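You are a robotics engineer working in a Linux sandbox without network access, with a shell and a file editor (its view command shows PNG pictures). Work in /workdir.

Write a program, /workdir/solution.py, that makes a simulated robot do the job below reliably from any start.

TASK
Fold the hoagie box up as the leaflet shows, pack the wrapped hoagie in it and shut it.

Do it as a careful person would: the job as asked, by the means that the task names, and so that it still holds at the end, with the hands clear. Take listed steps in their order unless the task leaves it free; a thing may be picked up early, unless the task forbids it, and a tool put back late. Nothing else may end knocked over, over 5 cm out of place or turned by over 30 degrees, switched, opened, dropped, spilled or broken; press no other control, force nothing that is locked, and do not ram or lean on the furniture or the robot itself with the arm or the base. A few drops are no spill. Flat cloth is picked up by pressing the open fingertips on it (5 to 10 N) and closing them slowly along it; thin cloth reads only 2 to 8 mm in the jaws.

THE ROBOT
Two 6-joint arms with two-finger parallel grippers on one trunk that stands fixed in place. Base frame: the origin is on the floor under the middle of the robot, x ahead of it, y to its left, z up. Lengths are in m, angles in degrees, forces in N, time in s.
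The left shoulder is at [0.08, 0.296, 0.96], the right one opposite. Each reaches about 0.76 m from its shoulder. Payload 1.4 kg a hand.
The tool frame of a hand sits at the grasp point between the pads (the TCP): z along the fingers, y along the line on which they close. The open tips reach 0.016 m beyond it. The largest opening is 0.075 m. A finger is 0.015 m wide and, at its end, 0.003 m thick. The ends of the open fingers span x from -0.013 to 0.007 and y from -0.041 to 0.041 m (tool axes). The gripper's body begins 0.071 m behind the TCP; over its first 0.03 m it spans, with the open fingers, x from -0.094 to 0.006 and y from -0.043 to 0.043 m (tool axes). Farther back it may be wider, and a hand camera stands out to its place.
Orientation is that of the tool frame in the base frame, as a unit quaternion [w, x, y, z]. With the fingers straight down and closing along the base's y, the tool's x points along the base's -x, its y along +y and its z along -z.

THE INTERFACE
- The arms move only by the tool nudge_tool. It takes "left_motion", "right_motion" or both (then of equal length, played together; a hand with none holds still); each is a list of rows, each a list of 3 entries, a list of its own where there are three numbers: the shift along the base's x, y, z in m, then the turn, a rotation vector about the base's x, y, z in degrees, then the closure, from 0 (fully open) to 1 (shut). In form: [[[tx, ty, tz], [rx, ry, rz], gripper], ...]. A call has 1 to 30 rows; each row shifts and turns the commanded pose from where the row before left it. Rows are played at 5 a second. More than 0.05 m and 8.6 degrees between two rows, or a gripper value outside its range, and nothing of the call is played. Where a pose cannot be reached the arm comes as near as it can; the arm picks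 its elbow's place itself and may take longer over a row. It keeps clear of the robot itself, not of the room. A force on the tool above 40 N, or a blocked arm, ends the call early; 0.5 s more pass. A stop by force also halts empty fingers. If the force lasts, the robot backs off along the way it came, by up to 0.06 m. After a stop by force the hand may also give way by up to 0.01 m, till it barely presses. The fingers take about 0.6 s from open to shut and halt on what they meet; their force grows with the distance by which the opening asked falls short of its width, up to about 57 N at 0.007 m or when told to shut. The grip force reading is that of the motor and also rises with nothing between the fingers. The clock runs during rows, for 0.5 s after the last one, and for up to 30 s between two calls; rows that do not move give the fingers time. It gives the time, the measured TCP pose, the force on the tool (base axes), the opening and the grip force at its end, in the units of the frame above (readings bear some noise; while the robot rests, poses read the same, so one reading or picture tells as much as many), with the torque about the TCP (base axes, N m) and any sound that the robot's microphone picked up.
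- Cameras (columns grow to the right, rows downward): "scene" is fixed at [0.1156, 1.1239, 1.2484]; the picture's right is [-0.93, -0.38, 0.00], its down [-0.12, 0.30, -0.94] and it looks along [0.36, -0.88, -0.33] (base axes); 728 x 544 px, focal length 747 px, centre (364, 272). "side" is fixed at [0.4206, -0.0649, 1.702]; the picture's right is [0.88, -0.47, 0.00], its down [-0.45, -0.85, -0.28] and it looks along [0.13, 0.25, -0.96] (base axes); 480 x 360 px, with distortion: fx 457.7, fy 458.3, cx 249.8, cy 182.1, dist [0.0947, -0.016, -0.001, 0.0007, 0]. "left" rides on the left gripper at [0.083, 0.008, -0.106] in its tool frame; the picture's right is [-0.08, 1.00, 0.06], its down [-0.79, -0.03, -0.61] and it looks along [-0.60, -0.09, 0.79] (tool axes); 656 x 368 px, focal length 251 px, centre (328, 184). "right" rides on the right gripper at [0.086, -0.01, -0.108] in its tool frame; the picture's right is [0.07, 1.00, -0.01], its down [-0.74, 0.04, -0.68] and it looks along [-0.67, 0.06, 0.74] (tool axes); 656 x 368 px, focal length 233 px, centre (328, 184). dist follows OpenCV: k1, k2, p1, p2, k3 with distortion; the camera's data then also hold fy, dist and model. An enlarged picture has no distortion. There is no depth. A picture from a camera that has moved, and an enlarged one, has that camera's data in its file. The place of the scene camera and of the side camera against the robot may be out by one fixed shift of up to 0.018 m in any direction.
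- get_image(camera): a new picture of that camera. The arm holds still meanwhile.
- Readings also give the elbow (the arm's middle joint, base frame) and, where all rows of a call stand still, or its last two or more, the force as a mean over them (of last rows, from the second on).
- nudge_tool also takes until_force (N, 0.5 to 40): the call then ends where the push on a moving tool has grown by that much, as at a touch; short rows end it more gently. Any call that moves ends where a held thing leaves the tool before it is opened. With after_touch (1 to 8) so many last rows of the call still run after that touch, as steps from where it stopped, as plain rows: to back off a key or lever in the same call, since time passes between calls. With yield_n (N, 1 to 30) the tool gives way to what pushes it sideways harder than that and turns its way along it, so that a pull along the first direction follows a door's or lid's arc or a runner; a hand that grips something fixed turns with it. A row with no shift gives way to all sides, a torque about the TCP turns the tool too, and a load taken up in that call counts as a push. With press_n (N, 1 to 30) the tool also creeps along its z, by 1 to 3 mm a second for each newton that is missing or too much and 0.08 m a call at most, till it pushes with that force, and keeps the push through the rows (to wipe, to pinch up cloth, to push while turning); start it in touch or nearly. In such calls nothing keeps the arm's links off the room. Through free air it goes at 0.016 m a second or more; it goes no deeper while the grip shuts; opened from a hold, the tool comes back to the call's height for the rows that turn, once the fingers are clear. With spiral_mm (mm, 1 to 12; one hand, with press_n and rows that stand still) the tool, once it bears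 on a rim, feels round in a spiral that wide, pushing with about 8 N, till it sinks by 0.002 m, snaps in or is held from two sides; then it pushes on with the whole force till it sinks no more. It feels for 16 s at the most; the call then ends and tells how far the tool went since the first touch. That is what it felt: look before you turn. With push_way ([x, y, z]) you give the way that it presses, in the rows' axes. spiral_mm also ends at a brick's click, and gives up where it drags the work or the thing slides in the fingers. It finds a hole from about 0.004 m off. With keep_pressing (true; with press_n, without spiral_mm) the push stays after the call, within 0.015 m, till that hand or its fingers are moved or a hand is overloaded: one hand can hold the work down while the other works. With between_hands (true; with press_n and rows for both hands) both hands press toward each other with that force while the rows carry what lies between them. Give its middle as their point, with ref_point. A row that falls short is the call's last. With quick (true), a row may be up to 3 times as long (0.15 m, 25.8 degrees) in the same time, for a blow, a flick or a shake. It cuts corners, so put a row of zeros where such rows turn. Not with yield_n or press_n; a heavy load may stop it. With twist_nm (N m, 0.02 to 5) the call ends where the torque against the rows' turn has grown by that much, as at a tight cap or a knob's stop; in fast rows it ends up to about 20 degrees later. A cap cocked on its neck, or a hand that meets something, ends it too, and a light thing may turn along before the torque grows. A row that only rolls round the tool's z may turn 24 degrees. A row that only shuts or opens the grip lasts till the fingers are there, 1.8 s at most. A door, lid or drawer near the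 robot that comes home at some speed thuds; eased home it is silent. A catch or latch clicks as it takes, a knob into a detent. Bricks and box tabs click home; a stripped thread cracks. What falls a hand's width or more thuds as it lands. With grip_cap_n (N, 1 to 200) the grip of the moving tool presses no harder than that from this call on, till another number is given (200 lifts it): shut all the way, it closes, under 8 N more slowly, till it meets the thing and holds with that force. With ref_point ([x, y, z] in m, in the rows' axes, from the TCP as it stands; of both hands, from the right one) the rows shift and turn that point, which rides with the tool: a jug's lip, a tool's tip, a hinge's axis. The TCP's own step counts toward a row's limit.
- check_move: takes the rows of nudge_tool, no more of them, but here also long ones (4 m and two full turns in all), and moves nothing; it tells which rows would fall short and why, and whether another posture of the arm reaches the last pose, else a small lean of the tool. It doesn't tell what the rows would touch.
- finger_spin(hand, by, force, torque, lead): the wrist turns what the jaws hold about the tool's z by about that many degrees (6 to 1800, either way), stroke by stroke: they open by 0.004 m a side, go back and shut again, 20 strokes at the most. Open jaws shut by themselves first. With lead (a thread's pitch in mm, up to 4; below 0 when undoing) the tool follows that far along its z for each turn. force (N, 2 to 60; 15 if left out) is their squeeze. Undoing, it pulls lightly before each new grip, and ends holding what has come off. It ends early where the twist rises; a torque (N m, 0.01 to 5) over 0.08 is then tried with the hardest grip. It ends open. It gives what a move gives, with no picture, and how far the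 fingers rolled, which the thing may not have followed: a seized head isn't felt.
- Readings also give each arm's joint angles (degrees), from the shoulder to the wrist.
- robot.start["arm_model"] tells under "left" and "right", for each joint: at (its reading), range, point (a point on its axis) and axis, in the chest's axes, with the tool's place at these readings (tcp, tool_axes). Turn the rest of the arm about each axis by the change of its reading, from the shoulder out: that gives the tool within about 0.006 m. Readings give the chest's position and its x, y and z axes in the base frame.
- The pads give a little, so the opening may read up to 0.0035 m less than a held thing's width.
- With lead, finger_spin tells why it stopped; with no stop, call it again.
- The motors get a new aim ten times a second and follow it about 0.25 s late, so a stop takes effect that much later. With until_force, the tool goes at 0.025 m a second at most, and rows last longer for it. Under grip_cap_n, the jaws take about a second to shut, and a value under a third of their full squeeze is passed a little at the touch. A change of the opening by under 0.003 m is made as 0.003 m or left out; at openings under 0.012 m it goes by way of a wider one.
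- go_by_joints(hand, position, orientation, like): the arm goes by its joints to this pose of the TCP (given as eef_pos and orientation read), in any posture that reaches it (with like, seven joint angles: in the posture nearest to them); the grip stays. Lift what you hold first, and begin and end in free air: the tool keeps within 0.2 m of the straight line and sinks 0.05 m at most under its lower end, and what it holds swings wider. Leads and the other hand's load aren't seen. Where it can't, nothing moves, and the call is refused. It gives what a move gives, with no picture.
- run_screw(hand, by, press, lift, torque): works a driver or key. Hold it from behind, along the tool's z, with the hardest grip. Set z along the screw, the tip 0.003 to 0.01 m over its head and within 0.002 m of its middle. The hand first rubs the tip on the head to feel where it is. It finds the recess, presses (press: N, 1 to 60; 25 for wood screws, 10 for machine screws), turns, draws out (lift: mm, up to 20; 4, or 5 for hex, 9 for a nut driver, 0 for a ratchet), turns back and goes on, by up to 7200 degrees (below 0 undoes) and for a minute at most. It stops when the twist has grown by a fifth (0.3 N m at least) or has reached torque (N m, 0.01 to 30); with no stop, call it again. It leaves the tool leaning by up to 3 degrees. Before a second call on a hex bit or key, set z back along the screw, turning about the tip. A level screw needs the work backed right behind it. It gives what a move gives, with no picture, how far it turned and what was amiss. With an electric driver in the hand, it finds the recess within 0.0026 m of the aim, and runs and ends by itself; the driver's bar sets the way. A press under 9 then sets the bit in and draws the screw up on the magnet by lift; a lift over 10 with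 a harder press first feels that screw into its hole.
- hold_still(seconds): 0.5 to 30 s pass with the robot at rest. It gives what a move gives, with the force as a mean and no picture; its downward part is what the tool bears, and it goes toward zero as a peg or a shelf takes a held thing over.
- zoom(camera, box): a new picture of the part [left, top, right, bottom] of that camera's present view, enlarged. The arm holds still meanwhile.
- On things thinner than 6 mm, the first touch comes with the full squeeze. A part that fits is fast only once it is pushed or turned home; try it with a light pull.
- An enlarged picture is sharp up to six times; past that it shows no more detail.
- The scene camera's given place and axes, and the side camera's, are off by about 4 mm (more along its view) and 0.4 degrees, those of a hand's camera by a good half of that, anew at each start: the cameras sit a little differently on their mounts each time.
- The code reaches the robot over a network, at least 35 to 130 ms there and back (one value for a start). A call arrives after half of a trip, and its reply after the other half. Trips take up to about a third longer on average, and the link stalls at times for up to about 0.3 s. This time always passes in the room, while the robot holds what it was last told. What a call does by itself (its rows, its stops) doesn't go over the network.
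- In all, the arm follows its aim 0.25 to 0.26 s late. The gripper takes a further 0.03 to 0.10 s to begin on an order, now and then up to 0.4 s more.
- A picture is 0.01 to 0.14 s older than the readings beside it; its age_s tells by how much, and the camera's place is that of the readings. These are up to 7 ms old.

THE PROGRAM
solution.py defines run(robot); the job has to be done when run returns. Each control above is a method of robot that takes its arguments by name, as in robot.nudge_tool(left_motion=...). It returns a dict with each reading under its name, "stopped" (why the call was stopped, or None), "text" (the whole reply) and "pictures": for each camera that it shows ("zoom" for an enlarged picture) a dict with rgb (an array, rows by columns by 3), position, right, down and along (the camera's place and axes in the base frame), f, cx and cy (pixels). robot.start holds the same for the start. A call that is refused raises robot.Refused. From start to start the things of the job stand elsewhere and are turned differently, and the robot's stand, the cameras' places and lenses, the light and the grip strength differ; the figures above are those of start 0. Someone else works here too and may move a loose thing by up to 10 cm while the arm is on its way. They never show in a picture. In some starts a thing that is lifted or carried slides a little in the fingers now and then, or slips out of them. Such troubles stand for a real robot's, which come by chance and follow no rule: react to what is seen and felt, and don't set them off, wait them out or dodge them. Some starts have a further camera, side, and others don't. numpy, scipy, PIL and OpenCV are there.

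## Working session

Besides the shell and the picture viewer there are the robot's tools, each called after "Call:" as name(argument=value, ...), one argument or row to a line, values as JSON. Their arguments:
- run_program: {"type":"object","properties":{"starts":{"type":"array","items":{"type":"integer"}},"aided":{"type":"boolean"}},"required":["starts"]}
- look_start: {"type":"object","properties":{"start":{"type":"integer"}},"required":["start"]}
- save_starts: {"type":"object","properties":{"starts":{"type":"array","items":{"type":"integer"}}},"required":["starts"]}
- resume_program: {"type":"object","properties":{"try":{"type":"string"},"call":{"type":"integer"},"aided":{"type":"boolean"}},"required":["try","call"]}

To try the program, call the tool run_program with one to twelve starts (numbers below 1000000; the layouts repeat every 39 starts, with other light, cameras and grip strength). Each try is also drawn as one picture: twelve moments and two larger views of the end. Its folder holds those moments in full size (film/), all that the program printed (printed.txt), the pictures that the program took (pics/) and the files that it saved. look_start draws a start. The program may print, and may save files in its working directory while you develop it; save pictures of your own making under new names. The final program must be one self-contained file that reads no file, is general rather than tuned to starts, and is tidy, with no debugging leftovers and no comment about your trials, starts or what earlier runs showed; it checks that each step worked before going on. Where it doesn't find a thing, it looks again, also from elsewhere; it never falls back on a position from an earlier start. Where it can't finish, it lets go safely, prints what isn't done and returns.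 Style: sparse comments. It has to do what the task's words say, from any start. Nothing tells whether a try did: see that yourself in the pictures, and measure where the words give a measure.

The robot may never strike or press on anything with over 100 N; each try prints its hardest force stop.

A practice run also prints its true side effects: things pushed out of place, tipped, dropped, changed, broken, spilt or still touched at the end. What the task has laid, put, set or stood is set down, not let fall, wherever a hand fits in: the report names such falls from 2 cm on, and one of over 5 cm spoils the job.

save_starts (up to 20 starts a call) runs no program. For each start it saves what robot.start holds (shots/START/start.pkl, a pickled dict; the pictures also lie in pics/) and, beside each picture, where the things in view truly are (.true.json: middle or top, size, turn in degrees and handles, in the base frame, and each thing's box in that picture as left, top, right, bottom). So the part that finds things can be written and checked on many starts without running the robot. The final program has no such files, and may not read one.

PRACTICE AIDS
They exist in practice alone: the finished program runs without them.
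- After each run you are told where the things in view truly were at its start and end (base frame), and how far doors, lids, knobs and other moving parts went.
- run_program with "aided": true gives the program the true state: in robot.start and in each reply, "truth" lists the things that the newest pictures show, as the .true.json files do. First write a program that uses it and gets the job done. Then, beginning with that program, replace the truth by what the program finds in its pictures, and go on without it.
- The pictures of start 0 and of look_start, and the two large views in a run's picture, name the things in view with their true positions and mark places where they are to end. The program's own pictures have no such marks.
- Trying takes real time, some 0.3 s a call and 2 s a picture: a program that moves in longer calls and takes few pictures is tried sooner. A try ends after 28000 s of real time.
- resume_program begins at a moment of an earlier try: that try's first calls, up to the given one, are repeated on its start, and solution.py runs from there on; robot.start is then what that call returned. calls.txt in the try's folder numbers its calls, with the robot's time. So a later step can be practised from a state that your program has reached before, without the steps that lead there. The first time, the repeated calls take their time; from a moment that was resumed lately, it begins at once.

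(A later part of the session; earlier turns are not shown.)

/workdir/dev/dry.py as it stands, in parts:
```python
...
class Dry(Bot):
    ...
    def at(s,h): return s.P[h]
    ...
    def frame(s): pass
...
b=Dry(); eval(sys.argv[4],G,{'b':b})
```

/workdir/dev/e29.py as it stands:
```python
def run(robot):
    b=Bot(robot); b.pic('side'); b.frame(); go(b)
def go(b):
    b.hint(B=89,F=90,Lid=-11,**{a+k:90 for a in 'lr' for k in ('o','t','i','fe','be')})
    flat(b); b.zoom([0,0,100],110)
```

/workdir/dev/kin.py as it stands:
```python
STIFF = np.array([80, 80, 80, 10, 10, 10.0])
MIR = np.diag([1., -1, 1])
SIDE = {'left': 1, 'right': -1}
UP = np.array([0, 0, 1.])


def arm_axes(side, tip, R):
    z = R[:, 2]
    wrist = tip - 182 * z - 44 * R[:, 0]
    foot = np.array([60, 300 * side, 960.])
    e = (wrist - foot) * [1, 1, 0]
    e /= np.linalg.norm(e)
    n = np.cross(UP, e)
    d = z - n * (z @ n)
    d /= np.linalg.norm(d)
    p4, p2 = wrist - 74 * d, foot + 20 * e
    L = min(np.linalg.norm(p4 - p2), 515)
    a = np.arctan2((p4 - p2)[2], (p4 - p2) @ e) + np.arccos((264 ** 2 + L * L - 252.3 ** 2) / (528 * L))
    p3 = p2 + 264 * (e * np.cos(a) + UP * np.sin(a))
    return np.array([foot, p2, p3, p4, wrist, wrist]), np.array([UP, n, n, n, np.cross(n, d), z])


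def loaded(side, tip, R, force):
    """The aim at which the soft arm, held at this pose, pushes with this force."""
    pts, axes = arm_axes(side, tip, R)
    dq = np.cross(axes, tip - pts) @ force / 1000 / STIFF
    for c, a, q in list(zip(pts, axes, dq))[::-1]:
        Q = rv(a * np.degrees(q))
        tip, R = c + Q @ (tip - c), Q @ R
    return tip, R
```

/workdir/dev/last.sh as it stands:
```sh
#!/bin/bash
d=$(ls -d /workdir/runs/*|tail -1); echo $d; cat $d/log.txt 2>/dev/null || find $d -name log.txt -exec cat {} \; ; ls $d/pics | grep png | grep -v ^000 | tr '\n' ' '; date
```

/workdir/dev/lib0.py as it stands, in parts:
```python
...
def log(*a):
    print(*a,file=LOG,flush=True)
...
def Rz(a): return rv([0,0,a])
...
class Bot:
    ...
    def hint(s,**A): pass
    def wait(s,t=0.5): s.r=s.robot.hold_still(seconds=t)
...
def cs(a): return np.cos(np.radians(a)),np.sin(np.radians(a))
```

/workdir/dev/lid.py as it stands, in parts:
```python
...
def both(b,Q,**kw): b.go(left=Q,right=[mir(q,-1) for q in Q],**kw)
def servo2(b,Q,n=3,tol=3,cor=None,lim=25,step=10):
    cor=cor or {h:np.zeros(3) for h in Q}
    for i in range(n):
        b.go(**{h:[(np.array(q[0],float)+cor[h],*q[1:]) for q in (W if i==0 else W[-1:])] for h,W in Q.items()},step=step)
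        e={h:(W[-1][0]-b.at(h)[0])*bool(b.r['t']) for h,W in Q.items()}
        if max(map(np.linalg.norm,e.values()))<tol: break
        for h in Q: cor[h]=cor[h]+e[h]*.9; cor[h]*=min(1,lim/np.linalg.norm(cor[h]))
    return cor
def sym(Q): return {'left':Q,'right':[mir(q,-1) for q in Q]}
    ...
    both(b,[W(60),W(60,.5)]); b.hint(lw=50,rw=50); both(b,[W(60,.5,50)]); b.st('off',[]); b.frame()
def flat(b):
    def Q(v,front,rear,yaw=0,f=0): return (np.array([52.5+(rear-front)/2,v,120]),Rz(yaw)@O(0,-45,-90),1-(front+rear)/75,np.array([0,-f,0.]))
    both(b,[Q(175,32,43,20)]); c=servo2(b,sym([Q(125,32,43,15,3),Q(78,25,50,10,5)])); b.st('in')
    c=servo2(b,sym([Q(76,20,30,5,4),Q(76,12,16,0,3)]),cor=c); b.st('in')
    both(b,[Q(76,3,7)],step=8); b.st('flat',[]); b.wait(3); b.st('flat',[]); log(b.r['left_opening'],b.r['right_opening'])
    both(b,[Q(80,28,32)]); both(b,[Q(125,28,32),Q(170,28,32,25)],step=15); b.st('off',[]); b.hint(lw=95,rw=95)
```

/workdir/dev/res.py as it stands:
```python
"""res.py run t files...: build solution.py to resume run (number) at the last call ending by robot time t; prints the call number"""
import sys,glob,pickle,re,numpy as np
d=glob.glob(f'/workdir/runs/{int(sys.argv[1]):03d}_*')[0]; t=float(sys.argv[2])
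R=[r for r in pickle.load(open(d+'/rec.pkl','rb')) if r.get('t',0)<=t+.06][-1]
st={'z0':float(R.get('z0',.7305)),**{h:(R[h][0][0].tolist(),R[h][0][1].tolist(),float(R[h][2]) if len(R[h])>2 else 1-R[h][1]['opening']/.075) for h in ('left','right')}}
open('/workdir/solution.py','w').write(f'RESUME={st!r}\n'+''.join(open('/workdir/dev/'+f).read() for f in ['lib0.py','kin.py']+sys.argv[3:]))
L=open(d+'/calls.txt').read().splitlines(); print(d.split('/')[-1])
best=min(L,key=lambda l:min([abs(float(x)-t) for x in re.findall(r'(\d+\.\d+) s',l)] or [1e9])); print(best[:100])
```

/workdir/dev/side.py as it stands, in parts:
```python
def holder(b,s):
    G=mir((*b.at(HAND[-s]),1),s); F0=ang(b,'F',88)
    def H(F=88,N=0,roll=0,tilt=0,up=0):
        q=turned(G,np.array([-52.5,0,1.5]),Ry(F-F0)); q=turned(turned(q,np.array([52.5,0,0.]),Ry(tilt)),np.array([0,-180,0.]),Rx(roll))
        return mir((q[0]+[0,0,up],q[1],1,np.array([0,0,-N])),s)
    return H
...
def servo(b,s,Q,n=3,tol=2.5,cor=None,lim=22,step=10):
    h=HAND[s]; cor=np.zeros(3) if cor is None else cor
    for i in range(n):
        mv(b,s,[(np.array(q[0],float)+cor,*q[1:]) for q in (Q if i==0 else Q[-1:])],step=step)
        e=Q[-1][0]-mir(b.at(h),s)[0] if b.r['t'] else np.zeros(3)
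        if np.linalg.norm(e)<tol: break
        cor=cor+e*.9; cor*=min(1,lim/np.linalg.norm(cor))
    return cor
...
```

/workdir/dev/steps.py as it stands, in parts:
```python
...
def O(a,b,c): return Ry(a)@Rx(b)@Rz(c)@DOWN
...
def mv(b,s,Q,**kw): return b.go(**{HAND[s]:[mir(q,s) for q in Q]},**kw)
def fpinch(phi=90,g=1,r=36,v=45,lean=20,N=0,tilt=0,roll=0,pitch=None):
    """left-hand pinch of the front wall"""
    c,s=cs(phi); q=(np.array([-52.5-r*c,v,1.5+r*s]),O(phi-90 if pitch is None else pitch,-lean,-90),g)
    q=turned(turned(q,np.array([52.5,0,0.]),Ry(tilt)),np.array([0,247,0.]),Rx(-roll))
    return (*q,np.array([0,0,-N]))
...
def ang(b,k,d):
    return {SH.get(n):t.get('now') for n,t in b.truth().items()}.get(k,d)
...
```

Call:
resume_program(
  try="058_start10",
  call=188,
  aided=true,
)

```text
start 10: the program ran to its end; ended at 364 s after 14 calls; force stops 0; side effects: none; picture: runs/060_start10/film.png
truly, at the start (base frame, m): hoagie box middle [0.439, 0.093, 0.732], turned -92.0 degrees; wrapped hoagie middle [0.616, -0.139, 0.753], turned -10.0 degrees; hoagie box inside top [0.443, 0.093, 0.733], turned -92.0 degrees; hoagie box right front ear middle [0.353, -0.04, 0.732], turned to -0.0 degrees (shut 90.0, open 0.0); hoagie box right inner wall middle [0.432, -0.12, 0.732], turned to 0.0 degrees (shut 90.0, open 0.0); hoagie box right wall top middle [0.433, -0.087, 0.732], turned to 0.0 degrees (shut 90.0, open 0.0); hoagie box right outer wall middle [0.435, -0.053, 0.732], turned to 0.0 degrees (shut 90.0, open 0.0); hoagie box left front ear middle [0.362, 0.231, 0.732], turned to -0.0 degrees (shut 90.0, open 0.0); hoagie box front wall middle [0.357, 0.096, 0.732], turned to -0.0 degrees (shut 90.0, open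 0.0); hoagie box left outer wall middle [0.444, 0.24, 0.732], turned to -0.0 degrees (shut 90.0, open 0.0); hoagie box right back ear middle [0.516, -0.045, 0.732], turned to 0.0 degrees (shut 90.0, open 0.0); hoagie box left wall top middle [0.445, 0.273, 0.732], turned to 0.0 degrees (shut 90.0, open 0.0); hoagie box left inner wall middle [0.446, 0.307, 0.732], turned to 0.0 degrees (shut 90.0, open 0.0); hoagie box left back ear middle [0.525, 0.226, 0.732], turned to 0.0 degrees (shut 90.0, open 0.0); hoagie box back wall middle [0.522, 0.09, 0.732], turned to -0.0 degrees (shut 90.0, open 0.0); hoagie box right lid wing middle [0.6, -0.039, 0.732], turned to 0.0 degrees (shut 90.0, open 0.0)
truly, at the end (base frame, m): hoagie box middle [0.394, -0.017, 0.732], turned -104.0 degrees; wrapped hoagie middle [0.389, -0.01, 0.756], turned 79.0 degrees; hoagie box inside top [0.398, -0.018, 0.733], turned -104.0 degrees; hoagie box right lid wing middle [0.412, -0.151, 0.844], turned to 21.8 degrees (shut 90.0, open 0.0); hoagie box left lid wing middle [0.46, 0.086, 0.846], turned to 58.7 degrees (shut 90.0, open 0.0); hoagie box left wall top middle [0.422, 0.092, 0.793], turned to 79.8 degrees (shut 90.0, open 0.0); hoagie box right wall top middle [0.367, -0.127, 0.793], turned to 79.1 degrees (shut 90.0, open 0.0); hoagie box left outer wall middle [0.422, 0.095, 0.762], turned to 89.6 degrees (shut 90.0, open 0.0); hoagie box left inner wall middle [0.421, 0.088, 0.764], turned to 99.4 degrees (shut 90.0, open 0.0); hoagie box right back ear middle [0.395, -0.134, 0.761], turned to 89.5 degrees (shut 90.0, open 0.0); hoagie box right outer wall middle [0.366, -0.13, 0.762], turned to 89.6 degrees (shut 90.0, open 0.0); hoagie box left front ear middle [0.393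, 0.099, 0.761], turned to 89.5 degrees (shut 90.0, open 0.0); hoagie box right inner wall middle [0.368, -0.123, 0.764], turned to 100.1 degrees (shut 90.0, open 0.0); hoagie box right front ear middle [0.338, -0.119, 0.761], turned to 89.5 degrees (shut 90.0, open 0.0); hoagie box lid middle [0.45, -0.032, 0.843], turned to -7.7 degrees (shut 90.0, open 0.0); hoagie box tuck flap middle [0.459, -0.034, 0.921], turned to 1.0 degrees (shut 90.0, open 0.0)
truly, parts that move: hoagie box right front ear turns from 90 (shut) to 0 (open) degrees: -0 at the start, -0 to 89.5 on the way, 89.5 at the end; hoagie box right inner wall turns from 90 (shut) to 0 (open) degrees: 0 at the start, 0 to 100.1 on the way, 100.1 at the end; hoagie box right wall top turns from 90 (shut) to 0 (open) degrees: 0 at the start, 0 to 79.2 on the way, 79.1 at the end; hoagie box right outer wall turns from 90 (shut) to 0 (open) degrees: 0 at the start, 0 to 89.6 on the way, 89.6 at the end; hoagie box left front ear turns from 90 (shut) to 0 (open) degrees: -0 at the start, -0 to 89.5 on the way, 89.5 at the end; hoagie box front wall turns from 90 (shut) to 0 (open) degrees: -0 at the start, -0 to 89.4 on the way, 89.4 at the end; hoagie box left outer wall turns from 90 (shut) to 0 (open) degrees: -0 at the start, -0 to 89.6 on the way, 89.6 at the end; hoagie box right back ear turns from 90 (shut) to 0 (open) degrees: 0 at the start, 0 to 89.5 on the way, 89.5 at the end
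```

```bash
cd /workdir && dev/last.sh
```

```text
/workdir/runs/060_start10
in t351.3 L[65 74 122] d[-2 -0 -6] f[0 0 1] R[64 -77 120] d[-1 3 1] f[0 0 1] | B=89.0 Lid=-11.7 T=0.8 rfe=89.5 rbe=89.5 lo=89.6 ro=89.6 lt=79.7 rt=79.2 li=99.5 ri=100.0 lw=58.8 rw=57.1 | box[4 -0 1] y-98 t0
in t354.3 L[58 78 120] d[-12 -1 -9] f[3 -0 2] R[54 -77 120] d[7 4 3] f[-3 0 -2] | B=90.6 Lid=-3.9 T=2.2 rw=22.9 | box[8 7 1] y-104 t0
flat t355.9 | T=0.2 rw=5.8 | box[8 8 5] y-104 t2
flat t359.5 |  | box[8 8 4] y-104 t2
0.0337 0.0099
off t363.3 | Lid=-7.7 T=1.0 rw=21.8 | box[8 5 1] y-104 t0
246_side.png 259_scene.png 260_zoom.png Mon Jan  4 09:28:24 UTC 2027
```

```bash
cd /workdir && python3 - <<'E'
s=open('/workdir/dev/lid.py').read()
a=s.index("def flat(b):")
s=s[:a]+"""def flat(b):
    B=ang(b,'B',89); u=52.5+61*cs(B)[0]+58*cs(B+ang(b,'Lid',-8))[0]
    def Q(v,front,rear,yaw=0,f=0): return (np.array([u+(rear-front)/2,v,116]),Rz(yaw)@O(0,-50,-90),1-(front+rear)/75,np.array([0,-f,0.]))
    both(b,[Q(175,22,53,15)]); c=servo2(b,sym([Q(125,22,53,10,3),Q(82,22,53,5,6)])); b.st('in')
    c=servo2(b,sym([Q(80,22,r,3,5) for r in (43,33,23,13)]+[Q(76,16,6,0,3)]),cor=c,n=1); b.st('in')
    both(b,[Q(76,8,2)],step=8); b.st('flat',[]); b.wait(3); b.st('flat',[]); log(b.r['left_opening'],b.r['right_opening'])
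    both(b,[Q(80,22,22)]); both(b,[Q(125,22,22),Q(170,22,22,20)],step=15); b.st('off',[]); b.hint(lw=95,rw=95)
"""
open('/workdir/dev/lid.py','w').write(s)
E
python3 dev/res.py 58 343.8 steps.py side.py lid.py e29.py
```

```text
058_start10
188 343.8 s nudge_tool
```

Call:
resume_program(
  try="058_start10",
  call=188,
  aided=true,
)

```text
start 10: the program ran to its end; ended at 362 s after 12 calls; force stops 0; side effects: none; picture: runs/061_start10/film.png
truly, at the start (base frame, m): hoagie box middle [0.439, 0.093, 0.732], turned -92.0 degrees; wrapped hoagie middle [0.616, -0.139, 0.753], turned -10.0 degrees; hoagie box inside top [0.443, 0.093, 0.733], turned -92.0 degrees; hoagie box right front ear middle [0.353, -0.04, 0.732], turned to -0.0 degrees (shut 90.0, open 0.0); hoagie box right inner wall middle [0.432, -0.12, 0.732], turned to 0.0 degrees (shut 90.0, open 0.0); hoagie box right wall top middle [0.433, -0.087, 0.732], turned to 0.0 degrees (shut 90.0, open 0.0); hoagie box right outer wall middle [0.435, -0.053, 0.732], turned to 0.0 degrees (shut 90.0, open 0.0); hoagie box left front ear middle [0.362, 0.231, 0.732], turned to -0.0 degrees (shut 90.0, open 0.0); hoagie box front wall middle [0.357, 0.096, 0.732], turned to -0.0 degrees (shut 90.0, open 0.0); hoagie box left outer wall middle [0.444, 0.24, 0.732], turned to -0.0 degrees (shut 90.0, open 0.0); hoagie box right back ear middle [0.516, -0.045, 0.732], turned to 0.0 degrees (shut 90.0, open 0.0); hoagie box left wall top middle [0.445, 0.273, 0.732], turned to 0.0 degrees (shut 90.0, open 0.0); hoagie box left inner wall middle [0.446, 0.307, 0.732], turned to 0.0 degrees (shut 90.0, open 0.0); hoagie box left back ear middle [0.525, 0.226, 0.732], turned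 to 0.0 degrees (shut 90.0, open 0.0); hoagie box back wall middle [0.522, 0.09, 0.732], turned to -0.0 degrees (shut 90.0, open 0.0); hoagie box right lid wing middle [0.6, -0.039, 0.732], turned to 0.0 degrees (shut 90.0, open 0.0)
truly, at the end (base frame, m): hoagie box middle [0.396, -0.044, 0.732], turned -93.0 degrees; wrapped hoagie middle [0.394, -0.036, 0.756], turned 88.0 degrees; hoagie box inside top [0.4, -0.045, 0.733], turned -93.0 degrees; hoagie box right lid wing middle [0.429, -0.164, 0.846], turned to 54.8 degrees (shut 90.0, open 0.0); hoagie box left lid wing middle [0.452, 0.078, 0.844], turned to 23.0 degrees (shut 90.0, open 0.0); hoagie box right wall top middle [0.39, -0.157, 0.793], turned to 79.0 degrees (shut 90.0, open 0.0); hoagie box right outer wall middle [0.39, -0.16, 0.762], turned to 89.6 degrees (shut 90.0, open 0.0); hoagie box right back ear middle [0.419, -0.158, 0.76], turned to 89.5 degrees (shut 90.0, open 0.0); hoagie box right inner wall middle [0.391, -0.153, 0.764], turned to 100.2 degrees (shut 90.0, open 0.0); hoagie box left wall top middle [0.402, 0.068, 0.793], turned to 79.8 degrees (shut 90.0, open 0.0); hoagie box left outer wall middle [0.403, 0.071, 0.762], turned to 89.6 degrees (shut 90.0, open 0.0); hoagie box left inner wall middle [0.402, 0.064, 0.764], turned to 99.4 degrees (shut 90.0, open 0.0); hoagie box left front ear middle [0.373, 0.07, 0.761], turned to 89.5 degrees (shut 90.0, open 0.0); hoagie box lid middle [0.454, -0.047, 0.843], turned to -8.1 degrees (shut 90.0, open 0.0); hoagie box tuck flap middle [0.463, -0.048, 0.921], turned to 1.2 degrees (shut 90.0, open 0.0); hoagie box back wall middle [0.448, -0.047, 0.762], turned to 91.1 degrees (shut 90.0, open 0.0)
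truly, parts that move: hoagie box right front ear turns from 90 (shut) to 0 (open) degrees: -0 at the start, -0 to -0 on the way, -0 at the end; hoagie box right inner wall turns from 90 (shut) to 0 (open) degrees: 0 at the start, 0 to 100.2 on the way, 100.2 at the end; hoagie box right wall top turns from 90 (shut) to 0 (open) degrees: 0 at the start, 0 to 79.2 on the way, 79 at the end; hoagie box right outer wall turns from 90 (shut) to 0 (open) degrees: 0 at the start, 0 to 89.6 on the way, 89.6 at the end; hoagie box left front ear turns from 90 (shut) to 0 (open) degrees: -0 at the start, -0 to 89.5 on the way, 89.5 at the end; hoagie box front wall turns from 90 (shut) to 0 (open) degrees: -0 at the start, -0 to 89.5 on the way, 89.5 at the end; hoagie box left outer wall turns from 90 (shut) to 0 (open) degrees: -0 at the start, -0 to 89.6 on the way, 89.6 at the end; hoagie box right back ear turns from 90 (shut) to 0 (open) degrees: 0 at the start, 0 to 89.5 on the way, 89.5 at the end
```

```bash
cd /workdir && dev/last.sh
```

```text
/workdir/runs/061_start10
in t351.3 L[71 72 121] d[6 2 -6] f[-3 -0 0] R[75 -76 120] d[-8 -0 -7] f[3 0 3] | F=89.5 B=89.0 Lid=-12.1 lo=89.6 ro=89.6 lt=79.8 rt=79.1 li=99.4 ri=100.1 lw=64.4 rw=65.0 | box[20 -19 1] y-98 t0
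in t353.4 L[56 82 116] d[3 1 -6] f[-2 0 -0] R[57 -82 115] d[-9 -0 -8] f[-0 1 1] | B=91.3 Lid=-0.7 T=1.0 lw=5.2 rw=57.4 | box[18 -27 2] y-93 t1
flat t354.5 | Lid=-2.2 | box[17 -27 6] y-93 t3
flat t358.1 | lw=5.7 | box[18 -27 6] y-93 t3
0.0098 0.0339
off t361.7 | Lid=-8.1 lw=23.0 rw=54.8 | box[14 -21 1] y-93 t0
247_side.png 258_scene.png 259_zoom.png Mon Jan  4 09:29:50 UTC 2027
```

```bash
cd /workdir
python3 - <<'E'
s=open('/workdir/dev/lid.py').read()
s+="""def takeF(b,s,v=45):
    h=HAND[s]; b.frame()
    mv(b,s,[fpinch(88,.55,r=95,v=v)]); mv(b,s,[fpinch(88,.55,v=v)]); mv(b,s,[fpinch(88,v=v)]); assert b.r[h+'_opening']>.001 or not b.r['t']
    b.go(**{h:[holder(b,-s)(N=20)]},step=10); b.st('hold',[h]); b.frame()
def dropF(b,s):
    h=HAND[s]; p,Q=b.at(h); b.go(**{h:[(p,Q,1),(p,Q,.55)]}); mv(b,s,[fpinch(88,.55,r=95,v=65),([-60,170,120],O(-10,-25,-80),.55)])
def wing1(b,s):
    h=HAND[s]; B=ang(b,'B',89); u=52.5+61*cs(B)[0]+58*cs(B+ang(b,'Lid',-8))[0]
    def Q(v,front,w=75,f=(0,0),z=116): return (np.array([u-front+w/2,v,z]),O(-3,-50,-90),1-w/75,np.array([-f[0],-f[1],0.]))
    mv(b,s,[Q(200,40,40,z=130),Q(190,-25,40),Q(135,-25,40)])
    c=servo(b,s,[Q(135,0,40,(3,0)),Q(132,28,60,(3,2))]); b.st('a',[h])
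    c=servo(b,s,[Q(105,26,75,(0,5)),Q(82,26,75,(-1,4))],cor=c*.5); b.st('b',[h])
    c=servo(b,s,[Q(80,25,w,(-1,4)) for w in (60,48,36)]+[Q(76,16,22,(0,2))],cor=c,n=1); b.st('c',[h])
    mv(b,s,[Q(76,8,10)],step=8); b.st('flat',[]); b.wait(3); b.st('flat',[]); log(b.r[h+'_opening'])
    mv(b,s,[Q(80,22,44)]); mv(b,s,[Q(125,22,44),Q(170,22,44)],step=15); b.st('off',[]); b.hint(**{h[0]+'w':95}); assert ang(b,h[0]+'w',90)>80
"""
open('/workdir/dev/lid.py','w').write(s)
s=open('/workdir/dev/e29.py').read()
s=s[:s.index("    flat(b)")]+"    takeF(b,-1); wing1(b,1); dropF(b,-1); mv(b,1,[([-30,170,120],O(-10,-25,-80),.55)]); takeF(b,1); wing1(b,-1)\n"
open('/workdir/dev/e29.py','w').write(s)
E
grep -n " 32[5-9]" runs/057_start10/calls.txt;  python3 dev/dry.py .377 -.018 -9 'go(b)' steps.py side.py lid.py e29.py
```

```text
179:179 327.7 s nudge_tool
180:180 327.9 s get_image
```

```bash
cd /workdir && python3 dev/res.py 57 327.7 steps.py side.py lid.py e29.py
```

```text
057_start10
179 327.7 s nudge_tool
```

Call:
resume_program(
  try="057_start10",
  call=179,
  aided=true,
)

```text
start 10: the program crashed; ended at 356 s after 17 calls; force stops 0; side effects: hoagie box front is still touched; picture: runs/062_start10/film.png
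truly, at the start (base frame, m): hoagie box middle [0.439, 0.093, 0.732], turned -92.0 degrees; wrapped hoagie middle [0.616, -0.139, 0.753], turned -10.0 degrees; hoagie box inside top [0.443, 0.093, 0.733], turned -92.0 degrees; hoagie box right front ear middle [0.353, -0.04, 0.732], turned to -0.0 degrees (shut 90.0, open 0.0); hoagie box right inner wall middle [0.432, -0.12, 0.732], turned to 0.0 degrees (shut 90.0, open 0.0); hoagie box right wall top middle [0.433, -0.087, 0.732], turned to 0.0 degrees (shut 90.0, open 0.0); hoagie box right outer wall middle [0.435, -0.053, 0.732], turned to 0.0 degrees (shut 90.0, open 0.0); hoagie box left front ear middle [0.362, 0.231, 0.732], turned to -0.0 degrees (shut 90.0, open 0.0); hoagie box front wall middle [0.357, 0.096, 0.732], turned to -0.0 degrees (shut 90.0, open 0.0); hoagie box left outer wall middle [0.444, 0.24, 0.732], turned to -0.0 degrees (shut 90.0, open 0.0); hoagie box right back ear middle [0.516, -0.045, 0.732], turned to 0.0 degrees (shut 90.0, open 0.0); hoagie box left wall top middle [0.445, 0.273, 0.732], turned to 0.0 degrees (shut 90.0, open 0.0); hoagie box left inner wall middle [0.446, 0.307, 0.732], turned to 0.0 degrees (shut 90.0, open 0.0); hoagie box left back ear middle [0.525, 0.226, 0.732], turned to 0.0 degrees (shut 90.0, open 0.0); hoagie box back wall middle [0.522, 0.09, 0.732], turned to -0.0 degrees (shut 90.0, open 0.0); hoagie box right lid wing middle [0.6, -0.039, 0.732], turned to 0.0 degrees (shut 90.0, open 0.0)
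truly, at the end (base frame, m): hoagie box middle [0.383, -0.029, 0.734], turned -100.0 degrees; wrapped hoagie middle [0.382, -0.024, 0.758], turned 81.0 degrees; hoagie box inside top [0.387, -0.03, 0.735], turned -100.0 degrees; hoagie box front wall middle [0.329, -0.02, 0.762], turned to 88.3 degrees (shut 90.0, open 0.0); hoagie box left lid wing middle [0.447, 0.088, 0.847], turned to 6.1 degrees (shut 90.0, open 0.0); hoagie box right front ear middle [0.332, -0.134, 0.762], turned to 89.5 degrees (shut 90.0, open 0.0); hoagie box right inner wall middle [0.362, -0.136, 0.766], turned to 100.0 degrees (shut 90.0, open 0.0); hoagie box right wall top middle [0.361, -0.14, 0.795], turned to 79.2 degrees (shut 90.0, open 0.0); hoagie box right outer wall middle [0.361, -0.143, 0.764], turned to 89.6 degrees (shut 90.0, open 0.0); hoagie box right back ear middle [0.39, -0.145, 0.763], turned to 89.5 degrees (shut 90.0, open 0.0); hoagie box left wall top middle [0.4, 0.082, 0.795], turned to 79.8 degrees (shut 90.0, open 0.0); hoagie box back wall middle [0.433, -0.038, 0.766], turned to 91.2 degrees (shut 90.0, open 0.0); hoagie box lid middle [0.427, -0.037, 0.847], turned to 1.1 degrees (shut 90.0, open 0.0); hoagie box left outer wall middle [0.402, 0.085, 0.764], turned to 89.6 degrees (shut 90.0, open 0.0); hoagie box left inner wall middle [0.4, 0.078, 0.766], turned to 99.5 degrees (shut 90.0, open 0.0); hoagie box right lid wing middle [0.405, -0.162, 0.848], turned to 0.0 degrees (shut 90.0, open 0.0)
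truly, parts that move: hoagie box right front ear turns from 90 (shut) to 0 (open) degrees: -0 at the start, -0 to 89.5 on the way, 89.5 at the end; hoagie box right inner wall turns from 90 (shut) to 0 (open) degrees: 0 at the start, 0 to 100 on the way, 100 at the end; hoagie box right wall top turns from 90 (shut) to 0 (open) degrees: 0 at the start, 0 to 79.2 on the way, 79.2 at the end; hoagie box right outer wall turns from 90 (shut) to 0 (open) degrees: 0 at the start, 0 to 89.6 on the way, 89.6 at the end; hoagie box left front ear turns from 90 (shut) to 0 (open) degrees: -0 at the start, -0 to -0 on the way, -0 at the end; hoagie box front wall turns from 90 (shut) to 0 (open) degrees: -0 at the start, -0 to 90.7 on the way, 88.3 at the end; hoagie box left outer wall turns from 90 (shut) to 0 (open) degrees: -0 at the start, -0 to 89.6 on the way, 89.6 at the end; hoagie box right back ear turns from 90 (shut) to 0 (open) degrees: 0 at the start, 0 to 89.5 on the way, 89.5 at the end
Traceback (most recent call last):
  File "solution.py", line 342, in run
    b=Bot(robot); b.pic('side'); b.frame(); go(b)
                                            ~~^^^
  File "solution.py", line 345, in go
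    takeF(b,-1); wing1(b,1); dropF(b,-1); mv(b,1,[([-30,170,120],O(-10,-25,-80),.55)]); takeF(b,1); wing1(b,-1)
                 ~~~~~^^^^^
  File "solution.py", line 340, in wing1
    mv(b,s,[Q(80,22,44)]); mv(b,s,[Q(125,22,44),Q(170,22,44)],step=15); b.st('off',[]); b.hint(**{h[0]+'w':95}); assert ang(b,h[0]+'w',90)>80
                                                                                                                        ^^^^^^^^^^^^^^^^^^^^^
AssertionError
```

```bash
cd /workdir && dev/last.sh
```

```text
/workdir/runs/062_start10
hold t334.5 R[-57 -50 35] d[-38 -49 -33] f[-0 2 22] | F=88.4 B=89.2 Lid=-12.5 rfe=89.5 rbe=89.5 lo=89.6 ro=89.6 lt=79.7 rt=79.2 li=99.5 ri=100.0 lw=-3.0 | box[2 2 2] y-96 t2
a t342.1 L[67 130 116] d[-9 -5 -6] f[-3 0 0] | F=89.0 B=91.3 Lid=-1.2 lw=29.8 | box[0 0 3] y-96 t3
b t346.4 L[98 90 127] d[-32 -33 -11] f[3 11 3] | F=86.7 Lid=8.6 lw=11.8 | box[4 -9 1] y-99 t0
c t347.9 L[74 87 120] d[-30 -28 -10] f[1 12 2] | Lid=8.2 lw=14.4 | box[5 -11 1] y-100 t0
flat t349.3 | Lid=3.3 T=-1.2 lw=13.8 | box[5 -11 1] y-100 t0
flat t352.9 |  | box[5 -11 1] y-100 t0
0.0098
off t356.3 | F=88.3 Lid=1.1 lw=6.1 | box[5 -11 3] y-100 t2
235_side.png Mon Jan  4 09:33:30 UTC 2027
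```

```bash
cd /workdir && ls dev && cat dev/lib0.py
```

```text
dry.py
e1.py
e10.py
e11.py
e12.py
e13.py
e14.py
e15.py
e16.py
e17.py
e18.py
e19.py
e2.py
e20.py
e21.py
e22.py
e23.py
e24.py
e25.py
e26.py
e27.py
e28.py
e29.py
e3.py
e30.py
e4.py
e5.py
e6.py
e7.py
e8.py
e9.py
geo.py
kin.py
last.sh
lay2.py
layout.py
lib0.py
lid.py
mk.sh
model.py
mont.py
orient.py
pv.sh
rect.py
res.py
side.py
stats.py
steps.py
walls.py
import numpy as np, json, pickle
from scipy.spatial.transform import Rotation as Rot
LOG=open('log.txt','w')
def log(*a):
    print(*a,file=LOG,flush=True)
np.set_printoptions(formatter={'float_kind':lambda x:'%.0f'%x},linewidth=200)
def rv(v): return Rot.from_rotvec(np.radians(v)).as_matrix()
def Rz(a): return rv([0,0,a])
def Rx(a): return rv([a,0,0])
def Ry(a): return rv([0,a,0])
def q2R(q): return Rot.from_quat([q[1],q[2],q[3],q[0]]).as_matrix()
def logR(R): return np.degrees(Rot.from_matrix(R).as_rotvec())
DOWN=np.diag([-1.,1,-1])
def proj(cam,P):
    P=np.asarray(P,float)-np.array(cam['position'])
    return np.stack([cam['cx']+cam['f']*(P@cam['right'])/(P@cam['along']),cam['cy']+cam['f']*(P@cam['down'])/(P@cam['along'])],-1)
SH={'front wall':'F','back wall':'B','lid':'Lid','tuck flap':'T','left front ear':'lfe','right front ear':'rfe','left back ear':'lbe','right back ear':'rbe','left outer wall':'lo','right outer wall':'ro','left wall top':'lt','right wall top':'rt','left inner wall':'li','right inner wall':'ri','left lid wing':'lw','right lid wing':'rw'}
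REC=[]
class Bot:
    """poses are fingertip poses in mm in the box frame (z=0 table)"""
    def __init__(s,robot):
        s.robot=robot; s.r=robot.start; s.cmd={}; s.g={}
        s.scene=robot.start['pictures'].get('scene') if robot.start.get('pictures') else None
        for h in ('left','right'):
            s.cmd[h]=(np.array(s.r[h+'_eef_pos']),q2R(s.r[h+'_orientation'])); s.g[h]=float(np.clip(1-s.r[h+'_opening']/0.075,0,1))
        s.off={'left':np.zeros(3),'right':np.zeros(3)}
        s.z0=None; s.last={}
        if 'RESUME' in globals():
            s.z0=RESUME['z0']
            for h in SIDE: s.cmd[h]=tuple(map(np.array,RESUME[h][:2])); s.g[h]=RESUME[h][2]
        s.frame()
    def truth(s): return {t['name'].replace('hoagie box ',''):t for t in s.r.get('truth',[])}
    def frame(s):
        T=s.truth()
        if 'hoagie box' not in T:
            s.r={**s.r,**s.robot.get_image(camera='scene')}; T=s.truth()
        b=T['hoagie box']; s.o=np.array(b['centre'])-[0,0,0.0015]; y=b['yaw']+90
        pv=[T[k+' outer wall']['pivot'] for k in ('left','right') if k+' outer wall' in T]
        if len(pv)==2: d=np.subtract(*pv); y=np.degrees(np.arctan2(-d[0],d[1]))
        s.F=Rz((y+90)%180-90)
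        if s.z0 is None: s.z0=s.o[2]
        s.o[2]=s.z0
    def W(s,h,p,R):
        R=s.F@R; return s.o+s.F@(np.array(p,float)+s.off[h])/1000-R[:,2]*0.016,R
    def B(s,h,p,R): return s.F.T@(p+R[:,2]*0.016-s.o)*1000-s.off[h],s.F.T@R
    def at(s,h): return s.B(h,np.array(s.r[h+'_eef_pos']),q2R(s.r[h+'_orientation']))
    def aim(s,h): return s.B(h,*s.cmd[h])
    def sync(s,h): s.cmd[h]=(np.array(s.r[h+'_eef_pos']),q2R(s.r[h+'_orientation']))
    def go(s,left=None,right=None,step=25,turn=8,free=0,**kw):
        ways={h:w if isinstance(w,list) else [w] for h,w in (('left',left),('right',right)) if w is not None}
        n=max(len(w) for w in ways.values()); rows={h:[] for h in ways}
        for i in range(n):
            seg={}; k=1
            for h,w in ways.items():
                p,R,*g=w[min(i,len(w)-1)]
                p0,R0=s.cmd[h]
                if p is None: p=s.aim(h)[0]
                if R is None: R=s.aim(h)[1]
                p,R=s.W(h,p,R)
                if len(g)>1:
                    p,R=loaded(SIDE[h],p*1000+16*R[:,2],R,s.F@np.array(g[1],float)); p=p/1000-.016*R[:,2]
                g=g[0] if g else s.g[h]
                a=logR(R@R0.T); t0=p0+R0[:,2]*.016; t1=p+R[:,2]*.016
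                k=max(k,int(np.ceil(np.linalg.norm(t1-t0)*1000/step)),int(np.ceil(np.linalg.norm(a)/turn)))
                seg[h]=(t0,t1,R0,a,g); s.cmd[h]=(p,R); s.g[h]=g
            for h,(t0,t1,R0,a,g) in seg.items():
                P=[t0+(t1-t0)*j/k-(rv(a*j/k)@R0)[:,2]*.016 for j in range(k+1)]
                rows[h]+=[[(P[j+1]-P[j]).tolist(),(a/k).tolist(),float(g)] for j in range(k)]
        N=len(next(iter(rows.values())))
        for i in range(0,N,30):
            s.r=s.robot.nudge_tool(**{h+'_motion':r[i:i+30] for h,r in rows.items()},**kw)
            for k in s.r:
                if 'out of reach' in k: log('   SHORT',k[:5],s.r[k][:150]); s.sync(k.split()[0])
            if s.r['stopped']:
                log('   STOP',s.r['stopped'])
                for h in rows: s.sync(h)
                break
        REC.append({'t':s.r['t'],'z0':s.z0,**{h:(s.cmd[h],{k[len(h)+1:]:v for k,v in s.r.items() if k.startswith(h+'_')},s.g[h]) for h in SIDE}}); pickle.dump(REC,open('rec.pkl','wb'))
        return s.r
    def rel(s,h,d,**kw):
        p,R=s.aim(h); return s.go(**{h:(p+np.array(d,float),R)},**kw)
    def hint(s,**A): pass
    def wait(s,t=0.5): s.r=s.robot.hold_still(seconds=t)
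    def st(s,tag,hands=('left','right'),need=()):
        for cam in ('side','scene','left','right'):
            if all(k in s.truth() for k,v in SH.items() if v in need): break
            s.pic(cam)
        T=s.truth(); o=f"{tag} t{s.r['t']:.1f}"
        for h in hands: o+=f" {h[0].upper()}{s.at(h)[0]} d{s.aim(h)[0]-s.at(h)[0]} f{s.F.T@s.r[h+'_contact_force']}"
        o+=' | '+' '.join(f"{v}={T[k]['now']:.1f}" for k,v in SH.items() if k in T and abs(T[k]["now"]-s.last.get(k,0))>=.4)
        s.last.update({k:T[k]['now'] for k in SH if k in T and abs(T[k]['now']-s.last.get(k,0))>=.4})
        if 'hoagie box' in T:
            b=T['hoagie box']; o+=f" | box{s.F.T@(np.array(b['centre'])-s.o)*1000} y{b['yaw']:.0f} t{b['tilt']}"
        for k in s.r:
            if 'sound' in k or 'heard' in k: o+=f' {k}:{s.r[k]}'
        log(o)
    def zoom(s,p,w=90,cam='scene'):
        if s.scene is None: s.scene=s.robot.get_image(camera='scene')['pictures']['scene']
        c=proj(s.scene,s.o+s.F@np.array(p,float)/1000)
        c=np.clip(c,[w*4/3,w],[728-w*4/3,544-w])
        s.robot.zoom(camera=cam,box=[int(c[0]-w*4/3),int(c[1]-w),int(c[0]+w*4/3),int(c[1]+w)])
    def pic(s,cam='scene'):
        s.r={**s.r,**s.robot.get_image(camera=cam)}; return s.r['pictures'][cam]

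def radial(side,p,lean,yaw=0):
    a=np.degrees(np.arctan2(p[1]-300*side,p[0]-60))
    return rv(np.array([np.sin(np.radians(a)),-np.cos(np.radians(a)),0])*lean)@Rz(a+yaw)@DOWN
def cs(a): return np.cos(np.radians(a)),np.sin(np.radians(a))
```

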